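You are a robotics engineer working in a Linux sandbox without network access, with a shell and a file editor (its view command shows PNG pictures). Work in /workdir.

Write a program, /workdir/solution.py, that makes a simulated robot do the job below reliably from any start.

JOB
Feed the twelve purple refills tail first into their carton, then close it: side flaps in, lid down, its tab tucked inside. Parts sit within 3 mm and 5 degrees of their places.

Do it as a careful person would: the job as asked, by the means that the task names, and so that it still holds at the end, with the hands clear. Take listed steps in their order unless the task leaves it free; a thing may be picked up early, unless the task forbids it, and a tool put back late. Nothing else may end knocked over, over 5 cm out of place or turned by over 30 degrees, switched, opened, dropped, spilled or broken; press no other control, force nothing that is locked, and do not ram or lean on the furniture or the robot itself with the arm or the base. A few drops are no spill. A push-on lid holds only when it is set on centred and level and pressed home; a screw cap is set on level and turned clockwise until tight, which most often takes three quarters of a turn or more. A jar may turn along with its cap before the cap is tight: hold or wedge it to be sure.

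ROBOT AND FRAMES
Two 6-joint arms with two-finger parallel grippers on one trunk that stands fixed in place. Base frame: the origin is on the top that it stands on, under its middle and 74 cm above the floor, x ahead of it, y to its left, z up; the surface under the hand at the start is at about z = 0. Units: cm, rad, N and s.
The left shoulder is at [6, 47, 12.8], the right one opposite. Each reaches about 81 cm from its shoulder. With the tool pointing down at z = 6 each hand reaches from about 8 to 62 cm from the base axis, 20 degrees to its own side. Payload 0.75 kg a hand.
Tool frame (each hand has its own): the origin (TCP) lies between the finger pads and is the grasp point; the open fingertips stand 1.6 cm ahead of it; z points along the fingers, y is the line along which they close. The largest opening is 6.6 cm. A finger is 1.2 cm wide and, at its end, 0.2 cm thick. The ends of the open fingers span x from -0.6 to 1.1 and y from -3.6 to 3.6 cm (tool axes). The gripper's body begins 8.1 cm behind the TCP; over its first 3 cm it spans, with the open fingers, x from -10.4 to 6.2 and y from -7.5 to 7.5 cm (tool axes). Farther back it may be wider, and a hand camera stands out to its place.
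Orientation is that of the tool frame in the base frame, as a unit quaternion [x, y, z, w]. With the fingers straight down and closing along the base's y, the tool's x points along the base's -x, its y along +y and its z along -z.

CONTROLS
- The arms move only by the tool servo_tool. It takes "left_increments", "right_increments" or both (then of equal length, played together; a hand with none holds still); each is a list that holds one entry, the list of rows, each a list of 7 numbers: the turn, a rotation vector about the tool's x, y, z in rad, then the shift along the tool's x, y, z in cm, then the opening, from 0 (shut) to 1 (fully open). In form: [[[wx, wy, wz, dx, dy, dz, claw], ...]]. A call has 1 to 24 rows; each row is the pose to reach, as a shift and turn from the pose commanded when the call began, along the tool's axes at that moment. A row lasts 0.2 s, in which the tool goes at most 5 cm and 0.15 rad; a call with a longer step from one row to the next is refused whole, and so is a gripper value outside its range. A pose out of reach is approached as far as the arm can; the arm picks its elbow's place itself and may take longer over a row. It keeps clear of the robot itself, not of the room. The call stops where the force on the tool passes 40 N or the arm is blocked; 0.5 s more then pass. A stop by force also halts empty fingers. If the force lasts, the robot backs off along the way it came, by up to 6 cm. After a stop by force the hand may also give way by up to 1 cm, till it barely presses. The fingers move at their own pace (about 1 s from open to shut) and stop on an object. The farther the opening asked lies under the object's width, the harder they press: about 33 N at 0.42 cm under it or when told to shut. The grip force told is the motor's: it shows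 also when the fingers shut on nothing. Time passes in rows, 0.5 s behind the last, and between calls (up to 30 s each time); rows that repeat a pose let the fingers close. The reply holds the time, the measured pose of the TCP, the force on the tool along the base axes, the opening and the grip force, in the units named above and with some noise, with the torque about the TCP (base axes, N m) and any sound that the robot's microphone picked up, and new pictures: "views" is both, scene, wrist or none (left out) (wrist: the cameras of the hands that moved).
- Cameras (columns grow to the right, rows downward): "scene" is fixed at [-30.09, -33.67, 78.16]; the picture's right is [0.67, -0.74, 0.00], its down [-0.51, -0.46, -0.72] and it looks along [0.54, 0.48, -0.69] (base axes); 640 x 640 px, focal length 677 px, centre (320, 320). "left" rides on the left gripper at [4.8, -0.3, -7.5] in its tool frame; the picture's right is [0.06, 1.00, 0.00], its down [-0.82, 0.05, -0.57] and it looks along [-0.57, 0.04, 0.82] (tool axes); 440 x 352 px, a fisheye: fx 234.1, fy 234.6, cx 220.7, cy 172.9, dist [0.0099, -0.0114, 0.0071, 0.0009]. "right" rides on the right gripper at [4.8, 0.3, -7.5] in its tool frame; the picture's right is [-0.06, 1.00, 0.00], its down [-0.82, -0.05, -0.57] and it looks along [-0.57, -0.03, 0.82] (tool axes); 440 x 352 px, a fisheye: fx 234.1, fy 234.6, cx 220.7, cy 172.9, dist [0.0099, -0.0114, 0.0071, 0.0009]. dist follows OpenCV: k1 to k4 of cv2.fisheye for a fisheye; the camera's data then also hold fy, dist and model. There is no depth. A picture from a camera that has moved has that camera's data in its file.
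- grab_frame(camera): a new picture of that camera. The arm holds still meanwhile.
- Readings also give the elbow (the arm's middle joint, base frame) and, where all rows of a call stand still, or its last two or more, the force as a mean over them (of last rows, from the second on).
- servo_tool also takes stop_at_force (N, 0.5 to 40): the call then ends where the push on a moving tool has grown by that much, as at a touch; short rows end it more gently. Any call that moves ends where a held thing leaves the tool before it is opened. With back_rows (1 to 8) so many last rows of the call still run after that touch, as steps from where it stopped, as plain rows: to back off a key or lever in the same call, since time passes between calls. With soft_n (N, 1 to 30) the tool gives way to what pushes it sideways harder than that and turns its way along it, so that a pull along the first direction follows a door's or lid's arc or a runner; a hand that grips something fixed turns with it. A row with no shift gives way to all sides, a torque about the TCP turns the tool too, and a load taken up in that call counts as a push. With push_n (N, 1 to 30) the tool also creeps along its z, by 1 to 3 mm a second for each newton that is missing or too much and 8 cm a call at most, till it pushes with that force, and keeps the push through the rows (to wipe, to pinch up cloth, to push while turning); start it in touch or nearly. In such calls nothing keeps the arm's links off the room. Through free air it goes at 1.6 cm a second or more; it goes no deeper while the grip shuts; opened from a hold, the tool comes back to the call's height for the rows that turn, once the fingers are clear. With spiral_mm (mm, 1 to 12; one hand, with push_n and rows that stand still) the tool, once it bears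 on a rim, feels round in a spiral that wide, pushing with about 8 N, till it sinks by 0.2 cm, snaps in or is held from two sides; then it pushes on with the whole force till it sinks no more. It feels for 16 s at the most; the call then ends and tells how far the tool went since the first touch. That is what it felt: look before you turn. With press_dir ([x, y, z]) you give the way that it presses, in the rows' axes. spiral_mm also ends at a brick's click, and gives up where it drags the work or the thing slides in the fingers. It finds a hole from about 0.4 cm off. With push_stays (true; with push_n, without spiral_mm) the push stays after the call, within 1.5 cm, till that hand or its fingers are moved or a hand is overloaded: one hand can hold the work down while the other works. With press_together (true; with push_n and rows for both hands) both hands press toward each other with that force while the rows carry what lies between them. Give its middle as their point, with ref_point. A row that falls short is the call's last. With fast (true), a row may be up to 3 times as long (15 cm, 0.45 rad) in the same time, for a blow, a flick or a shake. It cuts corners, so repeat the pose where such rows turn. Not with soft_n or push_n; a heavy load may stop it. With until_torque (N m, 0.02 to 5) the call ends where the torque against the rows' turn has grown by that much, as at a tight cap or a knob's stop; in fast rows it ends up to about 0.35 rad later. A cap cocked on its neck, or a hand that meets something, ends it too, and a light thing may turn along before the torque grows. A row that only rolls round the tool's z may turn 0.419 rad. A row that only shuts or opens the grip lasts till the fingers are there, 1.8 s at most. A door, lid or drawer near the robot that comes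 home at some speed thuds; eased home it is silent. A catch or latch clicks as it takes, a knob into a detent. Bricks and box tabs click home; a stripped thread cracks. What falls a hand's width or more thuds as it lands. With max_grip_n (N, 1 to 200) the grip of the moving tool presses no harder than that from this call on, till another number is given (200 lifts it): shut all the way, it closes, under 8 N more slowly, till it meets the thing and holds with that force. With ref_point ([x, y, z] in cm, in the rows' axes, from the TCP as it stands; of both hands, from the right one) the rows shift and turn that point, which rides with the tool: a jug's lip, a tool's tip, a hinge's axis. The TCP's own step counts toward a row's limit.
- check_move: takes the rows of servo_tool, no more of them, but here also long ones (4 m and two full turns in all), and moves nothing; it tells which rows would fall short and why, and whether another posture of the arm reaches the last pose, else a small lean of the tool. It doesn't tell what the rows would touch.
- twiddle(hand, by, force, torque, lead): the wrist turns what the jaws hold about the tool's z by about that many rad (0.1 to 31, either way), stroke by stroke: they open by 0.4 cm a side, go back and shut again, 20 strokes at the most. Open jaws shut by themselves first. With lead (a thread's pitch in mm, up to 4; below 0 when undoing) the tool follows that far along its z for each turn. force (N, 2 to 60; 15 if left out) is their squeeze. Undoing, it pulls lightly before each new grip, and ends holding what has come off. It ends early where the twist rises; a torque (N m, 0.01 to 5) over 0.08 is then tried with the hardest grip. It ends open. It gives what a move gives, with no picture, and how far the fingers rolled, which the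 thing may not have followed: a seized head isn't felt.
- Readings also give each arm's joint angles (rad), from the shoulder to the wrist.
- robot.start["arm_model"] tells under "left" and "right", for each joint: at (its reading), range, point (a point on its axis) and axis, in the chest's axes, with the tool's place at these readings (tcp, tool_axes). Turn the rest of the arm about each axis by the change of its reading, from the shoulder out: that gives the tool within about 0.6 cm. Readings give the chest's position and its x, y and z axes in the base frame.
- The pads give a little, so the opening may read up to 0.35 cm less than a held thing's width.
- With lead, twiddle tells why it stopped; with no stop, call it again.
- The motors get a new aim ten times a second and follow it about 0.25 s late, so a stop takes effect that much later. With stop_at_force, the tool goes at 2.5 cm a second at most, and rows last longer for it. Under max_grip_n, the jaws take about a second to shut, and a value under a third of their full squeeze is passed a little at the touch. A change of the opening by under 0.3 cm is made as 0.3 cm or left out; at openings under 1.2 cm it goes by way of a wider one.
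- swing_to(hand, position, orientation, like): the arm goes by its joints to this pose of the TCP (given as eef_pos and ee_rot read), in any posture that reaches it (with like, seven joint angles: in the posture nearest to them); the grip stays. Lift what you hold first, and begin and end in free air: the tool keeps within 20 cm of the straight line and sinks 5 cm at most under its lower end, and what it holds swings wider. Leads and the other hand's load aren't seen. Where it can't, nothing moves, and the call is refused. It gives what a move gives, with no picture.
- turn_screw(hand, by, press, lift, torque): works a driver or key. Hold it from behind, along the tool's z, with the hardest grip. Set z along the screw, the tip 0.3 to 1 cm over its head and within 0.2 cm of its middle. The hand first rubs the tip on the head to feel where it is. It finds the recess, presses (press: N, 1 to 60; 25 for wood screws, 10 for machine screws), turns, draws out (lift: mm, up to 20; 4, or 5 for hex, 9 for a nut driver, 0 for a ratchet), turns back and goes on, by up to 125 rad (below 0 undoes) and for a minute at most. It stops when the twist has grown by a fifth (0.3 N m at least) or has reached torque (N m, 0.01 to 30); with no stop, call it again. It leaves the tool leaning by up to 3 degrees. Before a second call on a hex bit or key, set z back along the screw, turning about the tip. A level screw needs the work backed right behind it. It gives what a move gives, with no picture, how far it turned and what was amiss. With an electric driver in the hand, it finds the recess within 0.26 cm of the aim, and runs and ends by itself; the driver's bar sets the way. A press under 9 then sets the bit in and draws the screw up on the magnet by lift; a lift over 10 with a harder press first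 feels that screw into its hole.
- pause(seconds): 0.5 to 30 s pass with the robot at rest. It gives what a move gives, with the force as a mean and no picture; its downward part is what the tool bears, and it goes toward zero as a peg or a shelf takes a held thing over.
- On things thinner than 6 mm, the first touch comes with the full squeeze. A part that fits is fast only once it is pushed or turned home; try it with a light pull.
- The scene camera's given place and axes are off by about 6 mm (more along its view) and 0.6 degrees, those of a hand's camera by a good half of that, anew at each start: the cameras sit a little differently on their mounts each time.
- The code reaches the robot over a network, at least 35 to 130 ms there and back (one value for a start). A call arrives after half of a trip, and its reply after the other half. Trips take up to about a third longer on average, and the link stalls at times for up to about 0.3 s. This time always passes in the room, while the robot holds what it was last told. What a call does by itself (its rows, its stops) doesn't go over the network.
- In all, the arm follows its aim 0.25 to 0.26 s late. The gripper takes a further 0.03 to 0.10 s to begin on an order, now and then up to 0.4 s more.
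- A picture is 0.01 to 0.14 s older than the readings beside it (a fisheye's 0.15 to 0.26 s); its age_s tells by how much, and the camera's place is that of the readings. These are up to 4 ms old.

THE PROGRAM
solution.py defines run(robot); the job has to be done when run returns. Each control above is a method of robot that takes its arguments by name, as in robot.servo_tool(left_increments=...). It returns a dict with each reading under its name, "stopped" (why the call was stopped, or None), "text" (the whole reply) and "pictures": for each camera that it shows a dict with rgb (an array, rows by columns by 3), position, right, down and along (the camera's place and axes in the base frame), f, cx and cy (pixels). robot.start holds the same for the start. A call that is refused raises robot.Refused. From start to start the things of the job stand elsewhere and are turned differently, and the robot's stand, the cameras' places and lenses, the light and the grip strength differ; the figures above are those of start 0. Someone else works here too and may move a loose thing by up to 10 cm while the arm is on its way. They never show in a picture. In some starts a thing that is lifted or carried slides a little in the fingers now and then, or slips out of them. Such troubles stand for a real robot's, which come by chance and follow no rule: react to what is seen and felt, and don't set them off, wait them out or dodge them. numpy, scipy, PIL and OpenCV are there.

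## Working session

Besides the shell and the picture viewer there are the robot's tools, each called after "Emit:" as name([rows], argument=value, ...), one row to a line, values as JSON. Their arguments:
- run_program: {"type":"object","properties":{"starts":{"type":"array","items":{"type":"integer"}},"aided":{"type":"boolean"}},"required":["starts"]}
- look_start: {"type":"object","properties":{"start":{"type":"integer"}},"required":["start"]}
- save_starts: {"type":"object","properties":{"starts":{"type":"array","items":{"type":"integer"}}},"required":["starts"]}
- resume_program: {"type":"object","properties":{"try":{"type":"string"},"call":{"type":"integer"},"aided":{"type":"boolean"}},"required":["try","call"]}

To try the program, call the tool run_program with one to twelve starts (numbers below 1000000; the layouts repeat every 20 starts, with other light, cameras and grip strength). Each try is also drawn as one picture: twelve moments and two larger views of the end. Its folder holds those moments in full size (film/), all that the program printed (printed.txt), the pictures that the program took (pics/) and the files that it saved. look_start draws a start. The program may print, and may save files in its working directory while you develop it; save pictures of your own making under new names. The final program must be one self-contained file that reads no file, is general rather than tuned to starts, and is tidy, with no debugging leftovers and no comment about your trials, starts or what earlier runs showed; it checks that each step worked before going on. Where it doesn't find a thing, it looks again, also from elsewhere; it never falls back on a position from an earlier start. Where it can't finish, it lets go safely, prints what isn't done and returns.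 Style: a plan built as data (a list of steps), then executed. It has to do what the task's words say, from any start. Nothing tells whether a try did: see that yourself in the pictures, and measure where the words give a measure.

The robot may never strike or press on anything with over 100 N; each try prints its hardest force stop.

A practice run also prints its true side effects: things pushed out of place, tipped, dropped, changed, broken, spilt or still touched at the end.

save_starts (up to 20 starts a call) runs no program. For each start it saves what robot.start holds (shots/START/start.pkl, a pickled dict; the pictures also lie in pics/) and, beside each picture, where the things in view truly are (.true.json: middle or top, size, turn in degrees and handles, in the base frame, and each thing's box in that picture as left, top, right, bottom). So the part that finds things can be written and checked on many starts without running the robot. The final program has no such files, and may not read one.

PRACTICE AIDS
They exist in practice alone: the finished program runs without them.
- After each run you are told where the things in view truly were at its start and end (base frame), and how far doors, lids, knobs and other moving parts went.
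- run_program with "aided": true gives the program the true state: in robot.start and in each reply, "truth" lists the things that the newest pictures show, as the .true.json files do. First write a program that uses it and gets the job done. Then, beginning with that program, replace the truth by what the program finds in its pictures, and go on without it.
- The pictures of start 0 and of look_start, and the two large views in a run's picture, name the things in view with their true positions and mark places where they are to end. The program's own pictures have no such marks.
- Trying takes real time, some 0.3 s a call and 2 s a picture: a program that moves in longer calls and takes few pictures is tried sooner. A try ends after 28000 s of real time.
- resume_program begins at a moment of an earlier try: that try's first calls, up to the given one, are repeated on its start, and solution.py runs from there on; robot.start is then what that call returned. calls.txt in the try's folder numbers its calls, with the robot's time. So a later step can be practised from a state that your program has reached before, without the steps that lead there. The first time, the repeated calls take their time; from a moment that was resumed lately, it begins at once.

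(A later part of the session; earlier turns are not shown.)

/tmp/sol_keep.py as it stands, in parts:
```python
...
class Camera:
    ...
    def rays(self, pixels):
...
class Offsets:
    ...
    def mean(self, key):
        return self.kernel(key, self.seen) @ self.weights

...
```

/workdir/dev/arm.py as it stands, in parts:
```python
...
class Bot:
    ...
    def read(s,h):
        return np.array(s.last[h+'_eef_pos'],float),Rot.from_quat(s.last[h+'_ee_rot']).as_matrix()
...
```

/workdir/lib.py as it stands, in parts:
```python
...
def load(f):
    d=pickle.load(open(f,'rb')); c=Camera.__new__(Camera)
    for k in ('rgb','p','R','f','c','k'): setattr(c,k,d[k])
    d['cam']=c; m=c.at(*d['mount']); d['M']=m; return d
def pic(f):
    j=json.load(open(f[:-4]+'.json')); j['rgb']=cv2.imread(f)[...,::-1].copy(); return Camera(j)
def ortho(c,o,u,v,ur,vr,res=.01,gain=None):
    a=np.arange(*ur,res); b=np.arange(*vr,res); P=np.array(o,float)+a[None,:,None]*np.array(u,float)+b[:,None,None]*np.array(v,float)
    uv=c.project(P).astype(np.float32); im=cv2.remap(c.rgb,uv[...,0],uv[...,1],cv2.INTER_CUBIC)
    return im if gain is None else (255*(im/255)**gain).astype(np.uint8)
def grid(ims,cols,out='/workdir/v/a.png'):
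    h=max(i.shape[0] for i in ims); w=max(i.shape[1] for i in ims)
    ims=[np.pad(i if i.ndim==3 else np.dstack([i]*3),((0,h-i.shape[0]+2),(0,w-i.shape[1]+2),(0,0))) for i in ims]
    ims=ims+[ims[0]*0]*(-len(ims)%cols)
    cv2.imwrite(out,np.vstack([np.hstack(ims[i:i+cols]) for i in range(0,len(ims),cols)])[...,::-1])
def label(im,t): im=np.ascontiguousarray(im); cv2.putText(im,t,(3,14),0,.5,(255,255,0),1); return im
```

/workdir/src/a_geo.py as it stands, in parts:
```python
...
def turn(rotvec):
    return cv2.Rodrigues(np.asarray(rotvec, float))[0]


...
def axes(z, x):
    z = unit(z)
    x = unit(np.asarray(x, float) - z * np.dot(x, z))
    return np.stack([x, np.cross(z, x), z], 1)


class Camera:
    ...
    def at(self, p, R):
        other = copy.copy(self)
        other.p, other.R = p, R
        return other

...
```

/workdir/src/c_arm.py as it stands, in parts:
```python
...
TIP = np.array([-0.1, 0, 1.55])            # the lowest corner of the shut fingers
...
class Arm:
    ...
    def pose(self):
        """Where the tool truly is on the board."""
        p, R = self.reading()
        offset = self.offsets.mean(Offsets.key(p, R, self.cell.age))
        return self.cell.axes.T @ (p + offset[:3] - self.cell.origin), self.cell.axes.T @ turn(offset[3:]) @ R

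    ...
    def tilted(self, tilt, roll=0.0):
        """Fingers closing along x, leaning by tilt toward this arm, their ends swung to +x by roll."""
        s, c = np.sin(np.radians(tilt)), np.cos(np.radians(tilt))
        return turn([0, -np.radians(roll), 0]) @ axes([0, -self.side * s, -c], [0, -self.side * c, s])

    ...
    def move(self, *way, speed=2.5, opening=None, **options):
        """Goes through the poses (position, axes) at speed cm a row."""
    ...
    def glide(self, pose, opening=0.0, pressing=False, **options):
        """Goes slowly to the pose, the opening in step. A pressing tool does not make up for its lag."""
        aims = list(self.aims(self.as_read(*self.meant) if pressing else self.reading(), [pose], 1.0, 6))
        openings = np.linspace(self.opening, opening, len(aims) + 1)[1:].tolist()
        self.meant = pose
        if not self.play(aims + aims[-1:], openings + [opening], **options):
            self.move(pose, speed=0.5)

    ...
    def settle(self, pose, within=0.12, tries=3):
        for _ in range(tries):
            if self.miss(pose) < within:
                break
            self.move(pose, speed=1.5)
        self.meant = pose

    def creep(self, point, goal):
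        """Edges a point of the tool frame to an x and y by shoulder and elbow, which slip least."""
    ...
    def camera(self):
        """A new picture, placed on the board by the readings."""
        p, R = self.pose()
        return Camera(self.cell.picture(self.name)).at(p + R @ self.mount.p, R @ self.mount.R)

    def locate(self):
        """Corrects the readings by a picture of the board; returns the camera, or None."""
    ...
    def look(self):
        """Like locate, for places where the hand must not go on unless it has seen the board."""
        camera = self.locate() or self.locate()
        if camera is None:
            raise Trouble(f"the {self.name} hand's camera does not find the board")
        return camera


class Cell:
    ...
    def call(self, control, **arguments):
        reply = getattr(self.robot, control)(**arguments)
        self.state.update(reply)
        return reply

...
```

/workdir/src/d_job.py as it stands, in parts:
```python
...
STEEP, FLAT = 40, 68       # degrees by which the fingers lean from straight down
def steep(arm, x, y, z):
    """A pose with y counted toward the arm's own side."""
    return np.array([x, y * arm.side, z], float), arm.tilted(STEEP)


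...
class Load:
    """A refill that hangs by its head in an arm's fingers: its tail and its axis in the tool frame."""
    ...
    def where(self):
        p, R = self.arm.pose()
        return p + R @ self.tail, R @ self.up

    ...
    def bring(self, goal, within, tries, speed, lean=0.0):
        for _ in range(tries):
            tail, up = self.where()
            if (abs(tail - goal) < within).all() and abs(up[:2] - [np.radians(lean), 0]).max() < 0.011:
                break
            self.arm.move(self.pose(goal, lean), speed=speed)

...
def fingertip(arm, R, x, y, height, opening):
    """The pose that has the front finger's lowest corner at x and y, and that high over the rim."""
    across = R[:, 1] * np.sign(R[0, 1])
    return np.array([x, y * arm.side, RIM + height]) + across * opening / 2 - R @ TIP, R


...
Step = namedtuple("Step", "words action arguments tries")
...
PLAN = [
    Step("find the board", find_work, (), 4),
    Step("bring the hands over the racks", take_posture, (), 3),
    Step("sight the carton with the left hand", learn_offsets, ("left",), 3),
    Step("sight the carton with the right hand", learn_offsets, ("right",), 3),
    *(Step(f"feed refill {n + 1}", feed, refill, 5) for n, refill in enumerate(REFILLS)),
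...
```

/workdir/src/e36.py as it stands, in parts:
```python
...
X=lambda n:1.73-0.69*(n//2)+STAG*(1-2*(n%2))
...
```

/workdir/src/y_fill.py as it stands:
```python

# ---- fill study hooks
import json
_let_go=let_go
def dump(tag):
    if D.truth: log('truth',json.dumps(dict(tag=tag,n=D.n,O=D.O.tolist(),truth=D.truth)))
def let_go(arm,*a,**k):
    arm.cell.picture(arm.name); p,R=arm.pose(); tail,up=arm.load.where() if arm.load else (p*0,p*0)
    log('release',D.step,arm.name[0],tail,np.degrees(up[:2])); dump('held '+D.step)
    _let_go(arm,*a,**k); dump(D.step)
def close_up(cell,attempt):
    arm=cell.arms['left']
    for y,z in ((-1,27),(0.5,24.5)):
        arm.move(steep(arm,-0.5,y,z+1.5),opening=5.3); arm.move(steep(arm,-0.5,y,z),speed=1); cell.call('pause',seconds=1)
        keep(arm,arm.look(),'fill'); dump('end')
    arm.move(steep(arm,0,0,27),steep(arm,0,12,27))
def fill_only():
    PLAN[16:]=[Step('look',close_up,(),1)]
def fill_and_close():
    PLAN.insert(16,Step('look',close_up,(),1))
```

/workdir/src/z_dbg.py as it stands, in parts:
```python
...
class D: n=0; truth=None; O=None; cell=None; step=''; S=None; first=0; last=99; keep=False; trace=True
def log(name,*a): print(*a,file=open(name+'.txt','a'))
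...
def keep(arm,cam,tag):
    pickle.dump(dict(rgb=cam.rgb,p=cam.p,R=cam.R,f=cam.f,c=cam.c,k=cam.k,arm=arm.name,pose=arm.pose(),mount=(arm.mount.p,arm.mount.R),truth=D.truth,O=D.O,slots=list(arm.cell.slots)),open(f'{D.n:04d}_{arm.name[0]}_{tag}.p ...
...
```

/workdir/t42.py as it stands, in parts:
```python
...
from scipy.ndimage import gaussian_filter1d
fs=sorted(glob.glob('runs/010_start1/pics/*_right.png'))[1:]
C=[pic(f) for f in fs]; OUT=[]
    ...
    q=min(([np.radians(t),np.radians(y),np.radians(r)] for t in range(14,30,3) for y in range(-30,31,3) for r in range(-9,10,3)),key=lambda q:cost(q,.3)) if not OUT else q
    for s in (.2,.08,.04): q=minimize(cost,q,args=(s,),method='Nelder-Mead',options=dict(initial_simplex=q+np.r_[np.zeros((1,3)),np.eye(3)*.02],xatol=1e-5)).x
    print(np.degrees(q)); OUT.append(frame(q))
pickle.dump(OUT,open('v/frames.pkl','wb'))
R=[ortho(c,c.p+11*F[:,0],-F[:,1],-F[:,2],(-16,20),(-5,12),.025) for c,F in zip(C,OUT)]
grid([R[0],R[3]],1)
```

View /workdir/v/a.png

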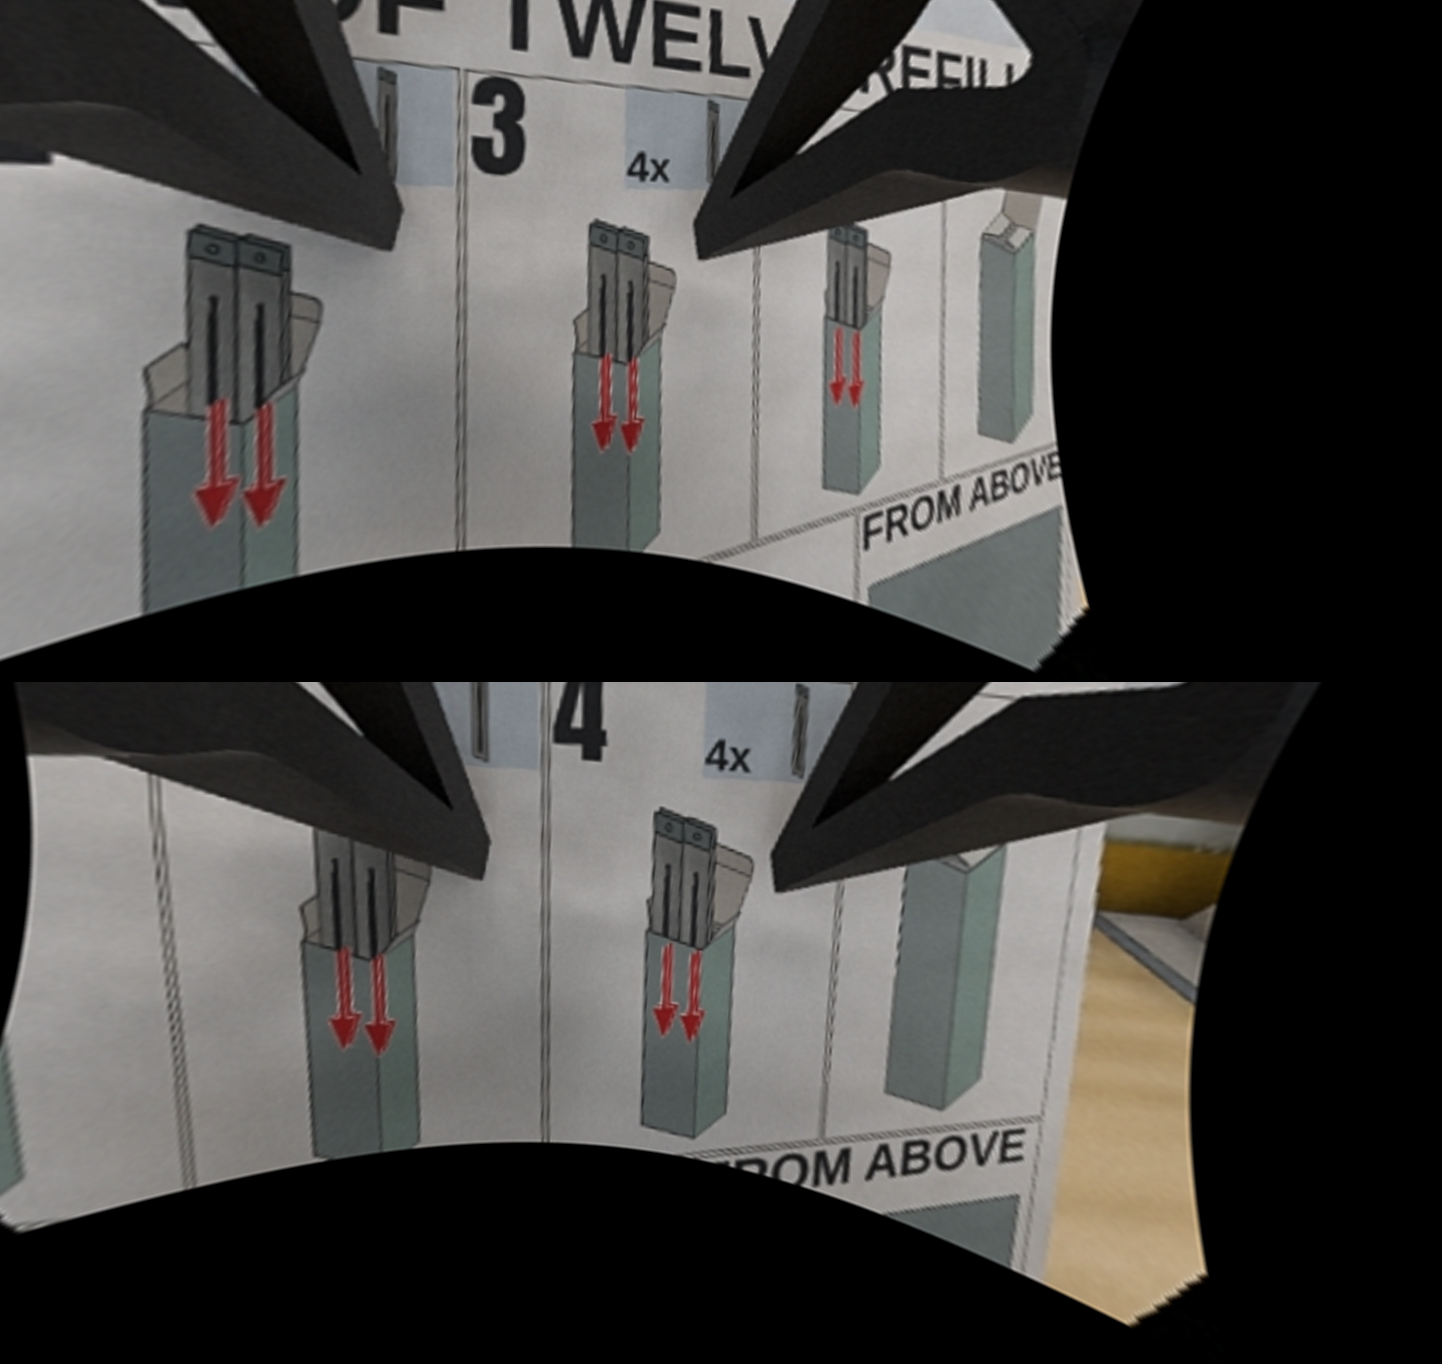

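```bash
cd /workdir; python3 - <<'E'
s=open('t42.py').read()
a=s.index("    q=min(("); b=s.index("    for s in (.2")
s=s[:a]+"    q=np.radians([31.6,12.3,.4] if len(OUT)<3 else [31.7,11.4,1.1])\n"+s[b:].replace("(.2,.08,.04)","(.06,.04)").replace("np.eye(3)*.02","np.eye(3)*.004")
open('t42.py','w').write(s.replace("(-16,20),(-5,12),.025","(-13,20),(-2,10),.025"))
E
python3 t42.py
```

```text
[31.76 12.45  0.48]
[31.62 12.45  0.4 ]
[31.79 12.09  0.42]
[31.81 11.17  1.06]
[31.88 11.24  1.04]
[31.9  11.28  1.06]
[31.38 11.2   1.44]
[31.5  11.26  1.48]
[31.42 11.3   1.48]
```

View /workdir/v/a.png

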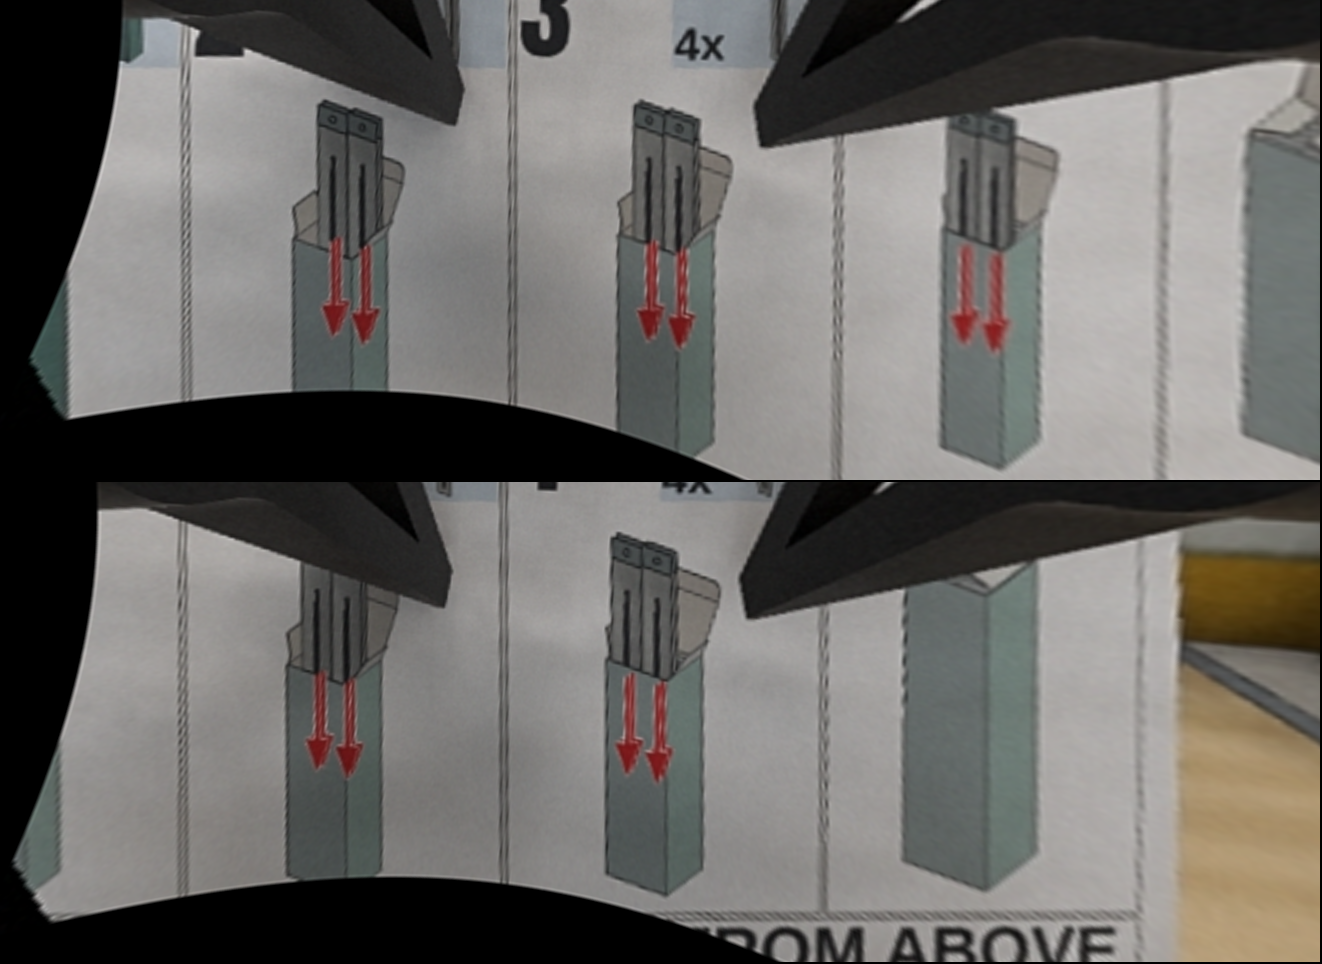

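```bash
cd /workdir; cat > t43.py <<'E'
exec(open('lib.py').read())
from scipy.optimize import least_squares
from scipy.special import erf
fs=sorted(glob.glob('runs/010_start1/pics/*_right.png'))[1:]
C=[pic(f) for f in fs]; F=pickle.load(open('v/frames.pkl','rb'))
def rect(i): return ortho(C[i],C[i].p+11*F[i][:,0],-F[i][:,1],-F[i][:,2],(-13,20),(-2,10),.025)
def raw(i):
    v,u=np.mgrid[:352,:440]; d=C[i].rays(np.stack([u,v],-1).astype(float))@F[i]
    return ((-d[...,1]/d[...,0]*11+13)/.025).ravel(),((-d[...,2]/d[...,0]*11+2)/.025).ravel(),C[i].rgb.reshape(-1,3).astype(float)
def line(U,V,G,u0,v0,v1,half=5.5):
    for _ in range(2):
        m=(abs(U-u0)<half)&(V>v0)&(V<v1)
        def res(q):
            s=(U[m]-q[0])/q[1]; A=np.stack([1+0*s,erf(s/1.414),np.exp(-s*s/2/q[2]**2)],-1); return A@np.linalg.lstsq(A,G[m],rcond=None)[0]-G[m]
        u0=least_squares(res,[u0,1.3,1.1],bounds=([0,.8,1],[2e3,2.2,2])).x[0]
    return u0
ref=rect(0); T=cv2.cvtColor(ref[205:385,610:725],cv2.COLOR_RGB2GRAY); rows=[]
guess={(0,2):(294,236),(0,3):(618,232),(3,3):(287,182),(3,4):(606,176)}
PL={}
for (j,panel),(gu,gv) in guess.items():
    T=cv2.cvtColor(rect(j)[gv-60:gv+130,gu-10:gu+105],cv2.COLOR_RGB2GRAY)
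    for i in range(j,j+3):
        r=cv2.matchTemplate(cv2.cvtColor(rect(i),cv2.COLOR_RGB2GRAY)[:,gu-60:gu+160],T,cv2.TM_CCOEFF_NORMED); y,x=np.unravel_index(r.argmax(),r.shape); u,v=x+gu-60+10,y+60
        U,V,RGB=raw(i); G=RGB.mean(1); lo=v+150 if panel==2 else v+190
        l=line(U,V,G,u,v+10,lo); f=line(U,V,G,u+59,v+122,lo); b=line(U,V,G,u+95,v+10,lo)
        sx=(b-f)/4.6; sy=(f-l)/5.32; mid=(l+f)/2; X=lambda u:(u-mid)/sx-2.3
        d={2:25.5,3:15,4:4.5}[panel]+u
        s1,s2,dv=(line(U,V,G,d+k,v-65,v-8) for k in (15,45,30))
        m=(V>v+25)&(V<v+60)&(U>l)&(U<b); w=np.clip(RGB[m,0]-RGB[m,1]-8,0,None); ar=(w*U[m]).sum()/w.sum()
        print(panel,i,'sx %.2f sy %.2f az %.1f'%(sx,sy,np.degrees(np.arctan2(sx,sy))),'stripes %.2f div %.2f arrows %.2f'%(X((s1+s2)/2),X(dv),X(ar)),'y %.3f'%((s2-s1)/2/sy))
        for band,(a,c) in dict(top=(v-103,v-88),mid=(v-65,v-40),arrow=(v+25,v+60),head=(v+75,v+85)).items():
            m=(V>a)&(V<c)&(U>l-8)&(U<b+8); PL.setdefault((panel,band),[]).append(np.c_[(U[m]-mid)/sx-2.3,RGB[m]])
ims=[]
for (panel,band),P in PL.items():
    if band=='head': continue
    P=np.vstack(P); xs=np.arange(-6.5,6.5,.01); w=np.exp(-((xs[:,None]-P[:,0])/.05)**2/2)+1e-9; pr=w@P[:,1:]/w.sum(1)[:,None]
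    im=np.full((130,len(xs),3),255,np.uint8); im[:30]=np.clip(pr*1.5,0,255)
    for x in range(-6,7): cv2.line(im,(int((x+6.5)*100),30),(int((x+6.5)*100),130),(200,200,200),1); cv2.putText(im,str(x),(int((x+6.5)*100)+2,44),0,.4,(0,0,0),1)
    for ch,col in ((0,(255,0,0)),(1,(0,140,0))): cv2.polylines(im,[np.c_[np.arange(len(xs)),130-pr[:,ch]*.55].astype(np.int32)],False,col,1)
    ims.append(label(im,f'{panel} {band}'))
grid(ims,1)
E
python3 t43.py
```

```text
2 0 sx 7.62 sy 11.08 az 34.5 stripes 0.90 div 0.98 arrows 1.38 y 1.335
2 1 sx 7.65 sy 11.05 az 34.7 stripes 0.93 div 1.00 arrows 1.38 y 1.346
2 2 sx 7.46 sy 10.82 az 34.6 stripes 1.17 div 0.95 arrows 1.39 y 1.531
3 0 sx 7.77 sy 11.23 az 34.7 stripes -0.33 div -0.24 arrows -0.05 y 1.310
3 1 sx 7.77 sy 11.34 az 34.4 stripes -0.21 div -0.24 arrows -0.05 y 1.284
3 2 sx 7.65 sy 11.04 az 34.7 stripes -0.26 div -0.24 arrows -0.04 y 1.356
3 3 sx 7.65 sy 11.11 az 34.6 stripes -0.34 div -0.33 arrows -0.05 y 1.361
3 4 sx 7.72 sy 10.65 az 36.0 stripes -0.43 div -0.42 arrows -0.14 y 1.337
3 5 sx 7.57 sy 10.82 az 35.0 stripes -0.32 div -0.30 arrows 0.04 y 1.288
4 3 sx 7.86 sy 11.26 az 34.9 stripes -1.59 div -1.60 arrows -1.13 y 1.376
4 4 sx 7.51 sy 10.78 az 34.9 stripes -1.59 div -1.59 arrows -1.16 y 1.352
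4 5 sx 7.38 sy 10.61 az 34.8 stripes -1.60 div -1.60 arrows -1.16 y 1.358
```

View /workdir/v/a.png

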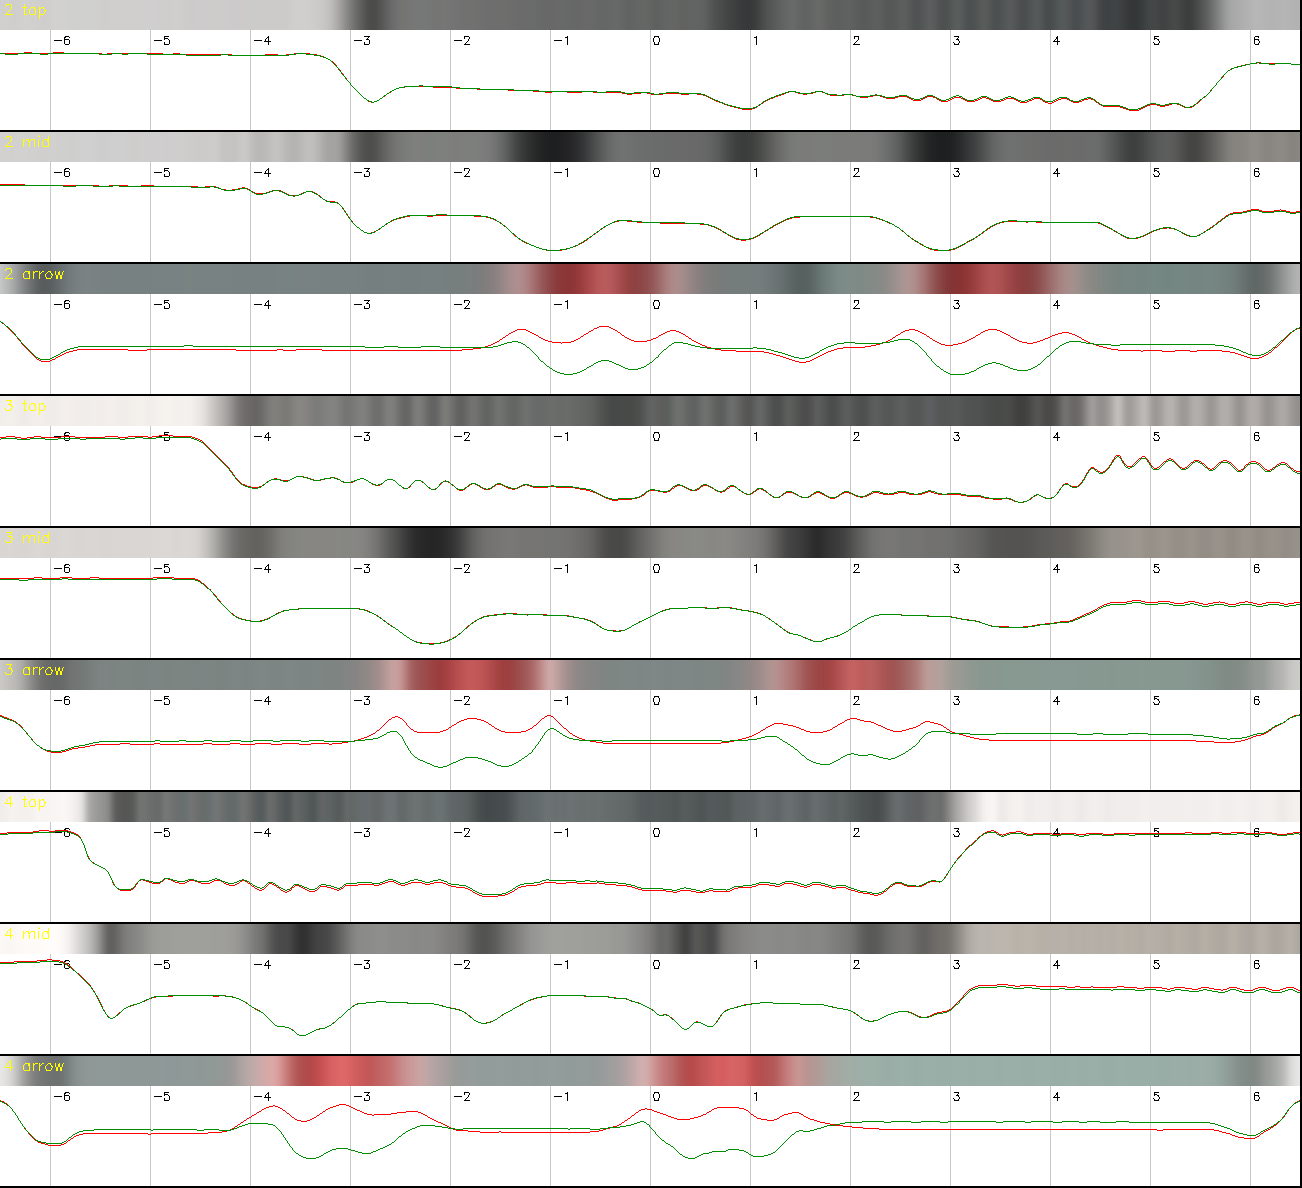

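```bash
cd /workdir; ls runs/053_start1021/*.pkl runs/048_start3013/*.pkl runs/052_start1384/*.pkl| tr '\n' ' '; cat runs/048_start3013/held.txt | head -8; cat > tv.py <<'E'
exec(open('lib.py').read())
ims=[]
for f in sys.argv[1:]:
    d=load(f); c=d['cam']; im=ortho(c,[0,0,19.5],[0,-1,0],[-1,0,0],(-3,3),(-2.8,2.8),.0125).astype(float)
    im=(255*np.clip(im/np.percentile(im,97),0,1)**.7).astype(np.uint8)
    for x in range(-2,3): r=int((2.8-x)/.0125); cv2.line(im,(0,r),(12,r),(255,255,0),1)
    ims.append(label(im,f[5:-4]))
grid(ims,min(4,len(ims)))
E
python3 tv.py runs/053_start1021/*fill.pkl runs/052_start1384/*fill.pkl runs/048_start3013/*fill.pkl 2>&1 | tail -1
```

```text
runs/048_start3013/0480_l_top.pkl runs/048_start3013/0537_l_top.pkl runs/053_start1021/0061_l_n.pkl runs/053_start1021/0107_r_n.pkl runs/053_start1021/0151_l_n.pkl runs/053_start1021/0187_r_n.pkl runs/053_start1021/0228_l_n.pkl runs/053_start1021/0276_r_n.pkl runs/053_start1021/0312_l_n.pkl runs/053_start1021/0344_r_n.pkl runs/053_start1021/0381_l_n.pkl runs/053_start1021/0432_r_n.pkl runs/053_start1021/0437_l_fill.pkl runs/053_start1021/0441_l_fill.pkl 42 feed refill 1 l mouth [-0.01 -0.08 -0.23] 90 w 0.15 33N
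46 feed refill 1 l low [-0.08  0.29  0.99] 89 w 0.15 34N
77 feed refill 2 r mouth [-0.    0.1  -0.01] 90 w 0.15 33N
83 feed refill 2 r low [-0.47  0.06  1.24] 88 w 0.15 33N
108 feed refill 3 r mouth [-0.    0.05 -0.06] 89 w 0.15 33N
116 feed refill 3 r low [-0.57 -0.22  0.92] 88 w 0.15 33N
146 feed refill 4 l mouth [ 0.05 -0.16 -0.35] 90 w 0.12 33N
150 feed refill 4 l low [-0.15  0.36  0.63] 88 w 0.12 33N
FileNotFoundError: [Errno 2] No such file or directory: 'runs/052_start1384/*fill.pkl'ls: cannot access 'runs/052_start1384/*.pkl': No such file or directory
```

```bash
cd /workdir; python3 tv.py runs/053_start1021/{0061_l_n,0107_r_n,0187_r_n,0276_r_n,0344_r_n,0432_r_n,0437_l_fill,0441_l_fill}.pkl; python3 fs.py steps runs/053_start1021
```

```text
053_start1021
  open  t0.2,-0.1 L 1.5,1.3|89-1 R 
  3  t-0.1,-0.1 L 1.7,1.3|87-1 R 
  open  t-0.0,0.1 L 1.8,1.2|87+0 R 1.0,1.2|+1
  4  t-0.1,0.1 L 1.7,1.2|87-1 R 0.9,1.2|+175
  open  t-0.1,-0.1 L 1.7,1.3|87-1 0.5,1.2|-1 R 1.5,1.1|87-4
  5  t-0.1,-0.1 L 1.7,1.3|87-1 0.5,1.2|-1 R 1.5,1.1|87-4
  open  t-0.1,0.0 L 1.7,1.3|87-1 0.4,1.1|+178 R 1.5,1.1|87-5 0.2,1.3|+177
  6  t-0.1,0.0 L 1.7,1.3|87-1 0.5,1.1|+178 R 1.5,1.1|87-5 0.2,1.3|-3
  open  t-0.1,-0.1 L 1.7,1.3|87-1 1.1,1.2|86-1 -0.2,1.3|-6 R 1.5,1.0|87-4 0.2,1.2|-7
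  7  t-0.1,-0.1 L 1.7,1.3|87-1 1.1,1.2|86-1 -0.2,1.3|-6 R 1.5,1.0|87-4 0.2,1.2|-7
  open c0.0,0.1 t-0.0,0.1 L 1.1,1.1|86-1 0.1,1.2|88+0 R 1.6,1.2|87-4 0.9,1.3|86-3 -0.5,1.3|+5
  8 c0.0,0.1 t-0.0,0.1 L 1.1,1.1|86-1 0.1,1.2|88+0 R 1.6,1.2|87-4 0.9,1.3|86-3 -0.5,1.3|+5
  open  t-0.0,-0.1 L 1.8,1.3|87+0 1.2,1.2|86-1 0.2,1.3|88+0 -1.0,1.3|-1 R 1.6,1.0|87-4 0.9,1.1|86-3 -0.5,1.1|-28
  9  t-0.0,-0.1 L 1.8,1.3|87+0 1.2,1.2|86-1 0.2,1.3|88+0 -1.1,1.3|-180 R 1.6,1.0|87-4 0.9,1.1|86-3 -0.5,1.1|-8
  open c0.0,0.0 t-0.2,0.0 L 1.1,1.1|87-1 0.6,1.2|86+1 -0.1,1.2|84+0 R 1.5,1.2|87-4 0.9,1.2|86-3 0.3,1.2|85-3 -1.1,1.1|89-8
  10 c0.0,0.0 t-0.0,0.1 L 1.2,1.1|86+0 0.7,1.2|85+1 0.0,1.2|84+1 R 1.6,1.2|87-2 1.0,1.3|86-3 0.3,1.2|84-2 -1.2,1.2|89-5
  open  t-0.1,-0.1 L 1.8,1.3|88-1 1.1,1.2|86-1 0.6,1.3|85+0 -0.1,1.3|84-1 -0.7,1.2|83+5 R 1.5,1.1|87-3 0.9,1.1|86-3 0.3,1.1|84-3 -0.3,1.0|83-6
  11  t-0.1,-0.1 L 1.8,1.3|88-1 1.1,1.2|86-1 0.6,1.3|85+0 -0.1,1.3|84-1 -0.7,1.2|83+5 R 1.5,1.1|87-3 0.9,1.1|86-3 0.3,1.1|84-3 -0.3,1.0|83-6
  open c0.0,0.1 t-0.0,0.1 L 1.2,1.1|86-1 0.7,1.2|85+0 0.0,1.2|83-1 -0.6,1.1|83+4 R 1.6,1.3|87+2 1.0,1.3|86-3 0.4,1.2|84-2 -0.2,1.1|83-5 -0.9,1.0|83-6
  12 c0.0,0.1 t-0.0,0.1 L 1.2,1.1|86-1 0.7,1.2|85+0 0.0,1.2|83-1 -0.6,1.1|83+4 R 1.6,1.3|87+2 1.0,1.3|86-3 0.4,1.2|84-2 -0.2,1.1|83-5 -0.9,1.0|83-6
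  end c0.0,0.1 t-0.0,0.1 L 1.2,1.1|86-1 0.7,1.2|85+0 0.0,1.2|83-1 -0.6,1.1|83+4 R 1.6,1.3|87+2 1.0,1.3|86-3 0.4,1.2|84-2 -0.2,1.1|83-5 -0.9,1.0|83-6
  end c0.0,0.1 t-0.0,0.1 L 1.2,1.1|86-1 0.7,1.2|85+0 0.0,1.2|83-1 -0.6,1.1|83+4 R 1.6,1.3|87+2 1.0,1.3|86-3 0.4,1.2|84-2 -0.2,1.1|83-5 -0.9,1.0|83-6
```

View /workdir/v/a.png

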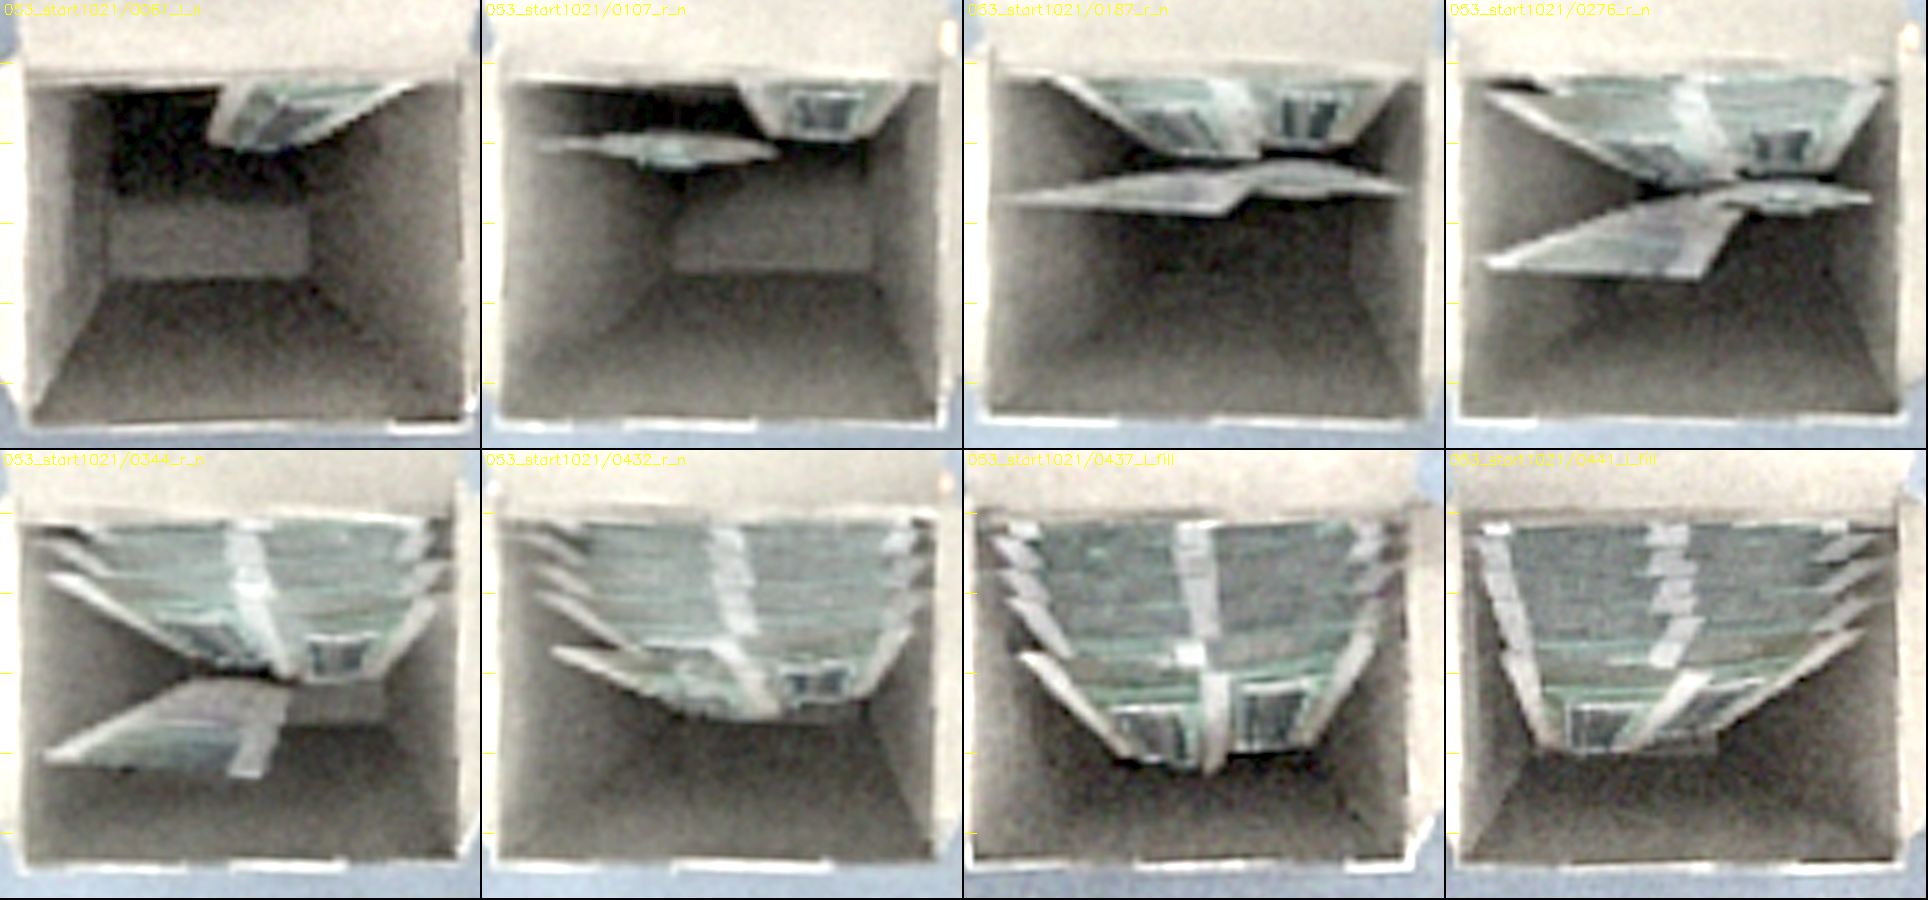

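```bash
cd /workdir; cat st.sh; cat src/s_state.py | cut -c1-100; cat cl.sh; tail -5 runs/048_start3013/printed.txt; ls runs/048_start3013; cat ik.py | head -40
```

```text
#!/bin/sh
# st.sh run stepnumber -> src/s_state.py ; prints the call number
f=$(ls /workdir/runs/$1/state_$2_*.txt); echo $f
sed 's/^STATE [0-9]* /D.S=/' $f > /workdir/src/s_state.py
D.S=b'c%0Pyc|6o#{|1hWEXkI%5lK5zsbq<B28AriUQzaa%Tfv<`;uKH%2Gl}lBKk~j*=x&38S&ZL`g_{r1}o?Iv$_<zTfv<zu#Z
#!/bin/sh
for d in "$@"; do echo == $d; sed -n '/hold_lid/,$p' $d/close.txt | sed 's/ lef [-0-9.]*//; s/ rig [-0-9.]*//; s/False False//; s/_tab//; s/^[0-9]* //; s/pinch //; s/settled/set/; s/\[/ /g; s/\]//g; s/  */ /g' | grep -v 'meet_lid\|hold_lid'; done
Done: twelve refills are in the carton, and it is closed.
lid 0 rig 1.4 tuc 89.3 [2.1 0. ]
0480_l_top.pkl
0537_l_top.pkl
calls.txt
carry.txt
close.txt
extra.txt
film
film.png
held.txt
locate.txt
log.txt
pics
printed.txt
solution.py
state_16_425.txt
state_19_480.txt
state_4_28.txt
exec(open('/workdir/lib.py').read())
S0=pickle.load(open('/workdir/shots/0/start.pkl','rb'))
MODEL={h:{k:np.array(v) for k,v in S0['arm_model'][h].items()} for h in('left','right')}
CH=np.array(S0['chest position']); O=np.array([18.8,.5,0])
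def fk(h,q):
    m=MODEL[h]; R,t,lines=np.eye(3),np.zeros(3),[]
    for ax,pt,an in zip(m['axis'],m['point'],q-m['at']):
        lines.append((R@ax,R@pt+t)); s=turn(ax*an); t,R=t+R@(pt-s@pt),R@s
    tcp=R@m['tcp']+t; J=np.array([np.r_[np.cross(a,tcp-o),a] for a,o in lines]).T
    return tcp+CH-O,R@m['tool_axes'].T,J,[o+CH-O for a,o in lines]
def ik(h,p,R,q0):
    q=np.array(q0,float)
    for i in range(200):
        pp,RR,J,_=fk(h,q); e=np.r_[(p-pp)/30,turn_of(R@RR.T)]; J=J*np.r_[[1/30]*3,1,1,1][:,None]
        if np.linalg.norm(e)<1e-5: break
        d=J.T@np.linalg.solve(J@J.T+1e-4*np.eye(6),e); q+=d*min(1,.2/abs(d).max())
    return q,np.linalg.norm(e)
def tilted(side,tilt,roll=0,yaw=0):
    s,c=np.sin(np.radians(tilt)),np.cos(np.radians(tilt))
    return turn([0,0,np.radians(yaw)*side])@turn([0,-np.radians(roll),0])@axes([0,-side*s,-c],[0,-side*c,s])
if __name__=='__main__':
    q=np.array(S0['right_joint angles']); p,R,_,_=fk('right',q); print(p+O,S0['right_eef_pos'],Rotation.from_matrix(R).as_quat(),S0['right_ee_rot'])
    for tilt,roll,yaw in [(40,0,0),(55,0,0),(72,0,0),(72,20,0),(72,35,0),(40,-20,0),(40,-40,0),(40,20,0),(40,40,0),(30,40,0),(30,60,0),(40,0,30),(40,0,60),(40,0,90),(55,0,90),(65,0,90),(65,0,70),(65,0,50),(90,0,70),(40,0,-30),(60,0,-30),(80,0,-30)]:
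        R=tilted(-1,tilt,roll,yaw); p=np.array([0,-1,20.3])-R@TIP; q=np.array(POSTURE)
        for t in np.linspace(.1,1,10): q,e=ik('right',p,tilted(-1,40+(tilt-40)*t,roll*t,yaw*t),q)
        print(tilt,roll,yaw,q,round(e,4),'wrist',fk('right',q)[3][5],'z',R[:,2])
```

```bash
cd /workdir; cat > src/e37.py <<'E'
TWIST=1.0; SIDE=1.25
def _pose(self, tail, lean=0.0):
    R = turn([0,0,-np.radians(TWIST)]) @ turn([0, np.radians(lean), 0]) @ axes([0, 0, 1], [0, 1, 0]) @ axes(self.up, self.arm.tilted(STEEP)[1]).T
    return np.asarray(tail, float) - R @ self.tail, R
Load.pose=_pose
def lower(load, x, y, height):
    arm = load.arm; lean=1.9 if x>1.2 else 2.3
    mouth, low, out = load.where()[0][0], max(x - 0.45, -2.0), np.sign(y)
    middle = mouth + (low - mouth) * (0.5 if low < mouth else 0.3)
    arm.move(load.pose([mouth, 0.9 * out, 17]), load.pose([middle, 1.05 * out, 14], 0.5),
             load.pose([low, 1.1 * out, 9], 1.3), load.pose([low, 1.1 * out, height + 0.9], lean), speed=0.8)
    arm.locate()
    load.bring([max(x - 0.3, -2.0), 1.1 * out, height], [0.25, 0.2, 0.3], 3, 0.4, lean)
    arm.locate()
    arm.creep(load.tail, [x, SIDE*out])
def tipat(arm): p,R=arm.pose(); return p+R@TIP
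def note(arm,tag):
    cam=arm.camera(); dump(tag); log('comb',D.n,tag,tipat(arm),arm.cell.state[arm.name+'_wrist_force'])
def top(arm,tag):
    arm.move(steep(arm,0,0,26.5),opening=5.3); arm.cell.call('pause',seconds=1); keep(arm,arm.look(),tag); dump(tag)
def comb(cell,attempt,hand,x0,x1,x2,depth):
    arm=cell.arms[hand]; at=lambda x,h: fingertip(arm,arm.tilted(STEEP),x,-1.25,h,0)
    top(arm,'before')
    arm.move(at(x0-.4,2.5),opening=0); arm.move(at(x0-.2,0.6),speed=.6); arm.locate()
    arm.settle(at(x0,0.0),0.1,4); note(arm,'above')
    arm.glide(at(x0,-0.6-depth),pressing=True); note(arm,'down')
    for x in ((x0+x1)/2,x1,x2): arm.glide(at(x,-0.6-depth),pressing=True); note(arm,'x%.1f'%x)
    cell.call('pause',seconds=1)
    arm.glide(at(x2,0.3),pressing=True); note(arm,'up')
    arm.move(at(x2,2.5),speed=1); top(arm,'after'); arm.move(steep(arm,0,12,27))
TAILS=[1.52,1.38,1.04,.89,.40,.25,-.25,-.40,-.90,-1.05,-1.52,-1.67]
PLAN[4:16]=[Step(f"feed refill {n + 1}", feed, (("left","right")[n%2], float(np.clip(x-.5,-1.3,-.2)), x, (6.2,6.2,5.4,5.4)[n] if n<4 else 5.1), 3) for n,x in enumerate(TAILS)]
def put_back(arm): pass
PLAN[16:]=[Step("comb",comb,("left",1.45,0.15,0.55,0.4),1)]
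E
./mk.sh a_geo.py b_board.py c_arm.py d_job.py z_dbg.py y_fill.py e37.py; python3 -c "import ast;ast.parse(open('solution.py').read())"
```

```text
(no output)
```

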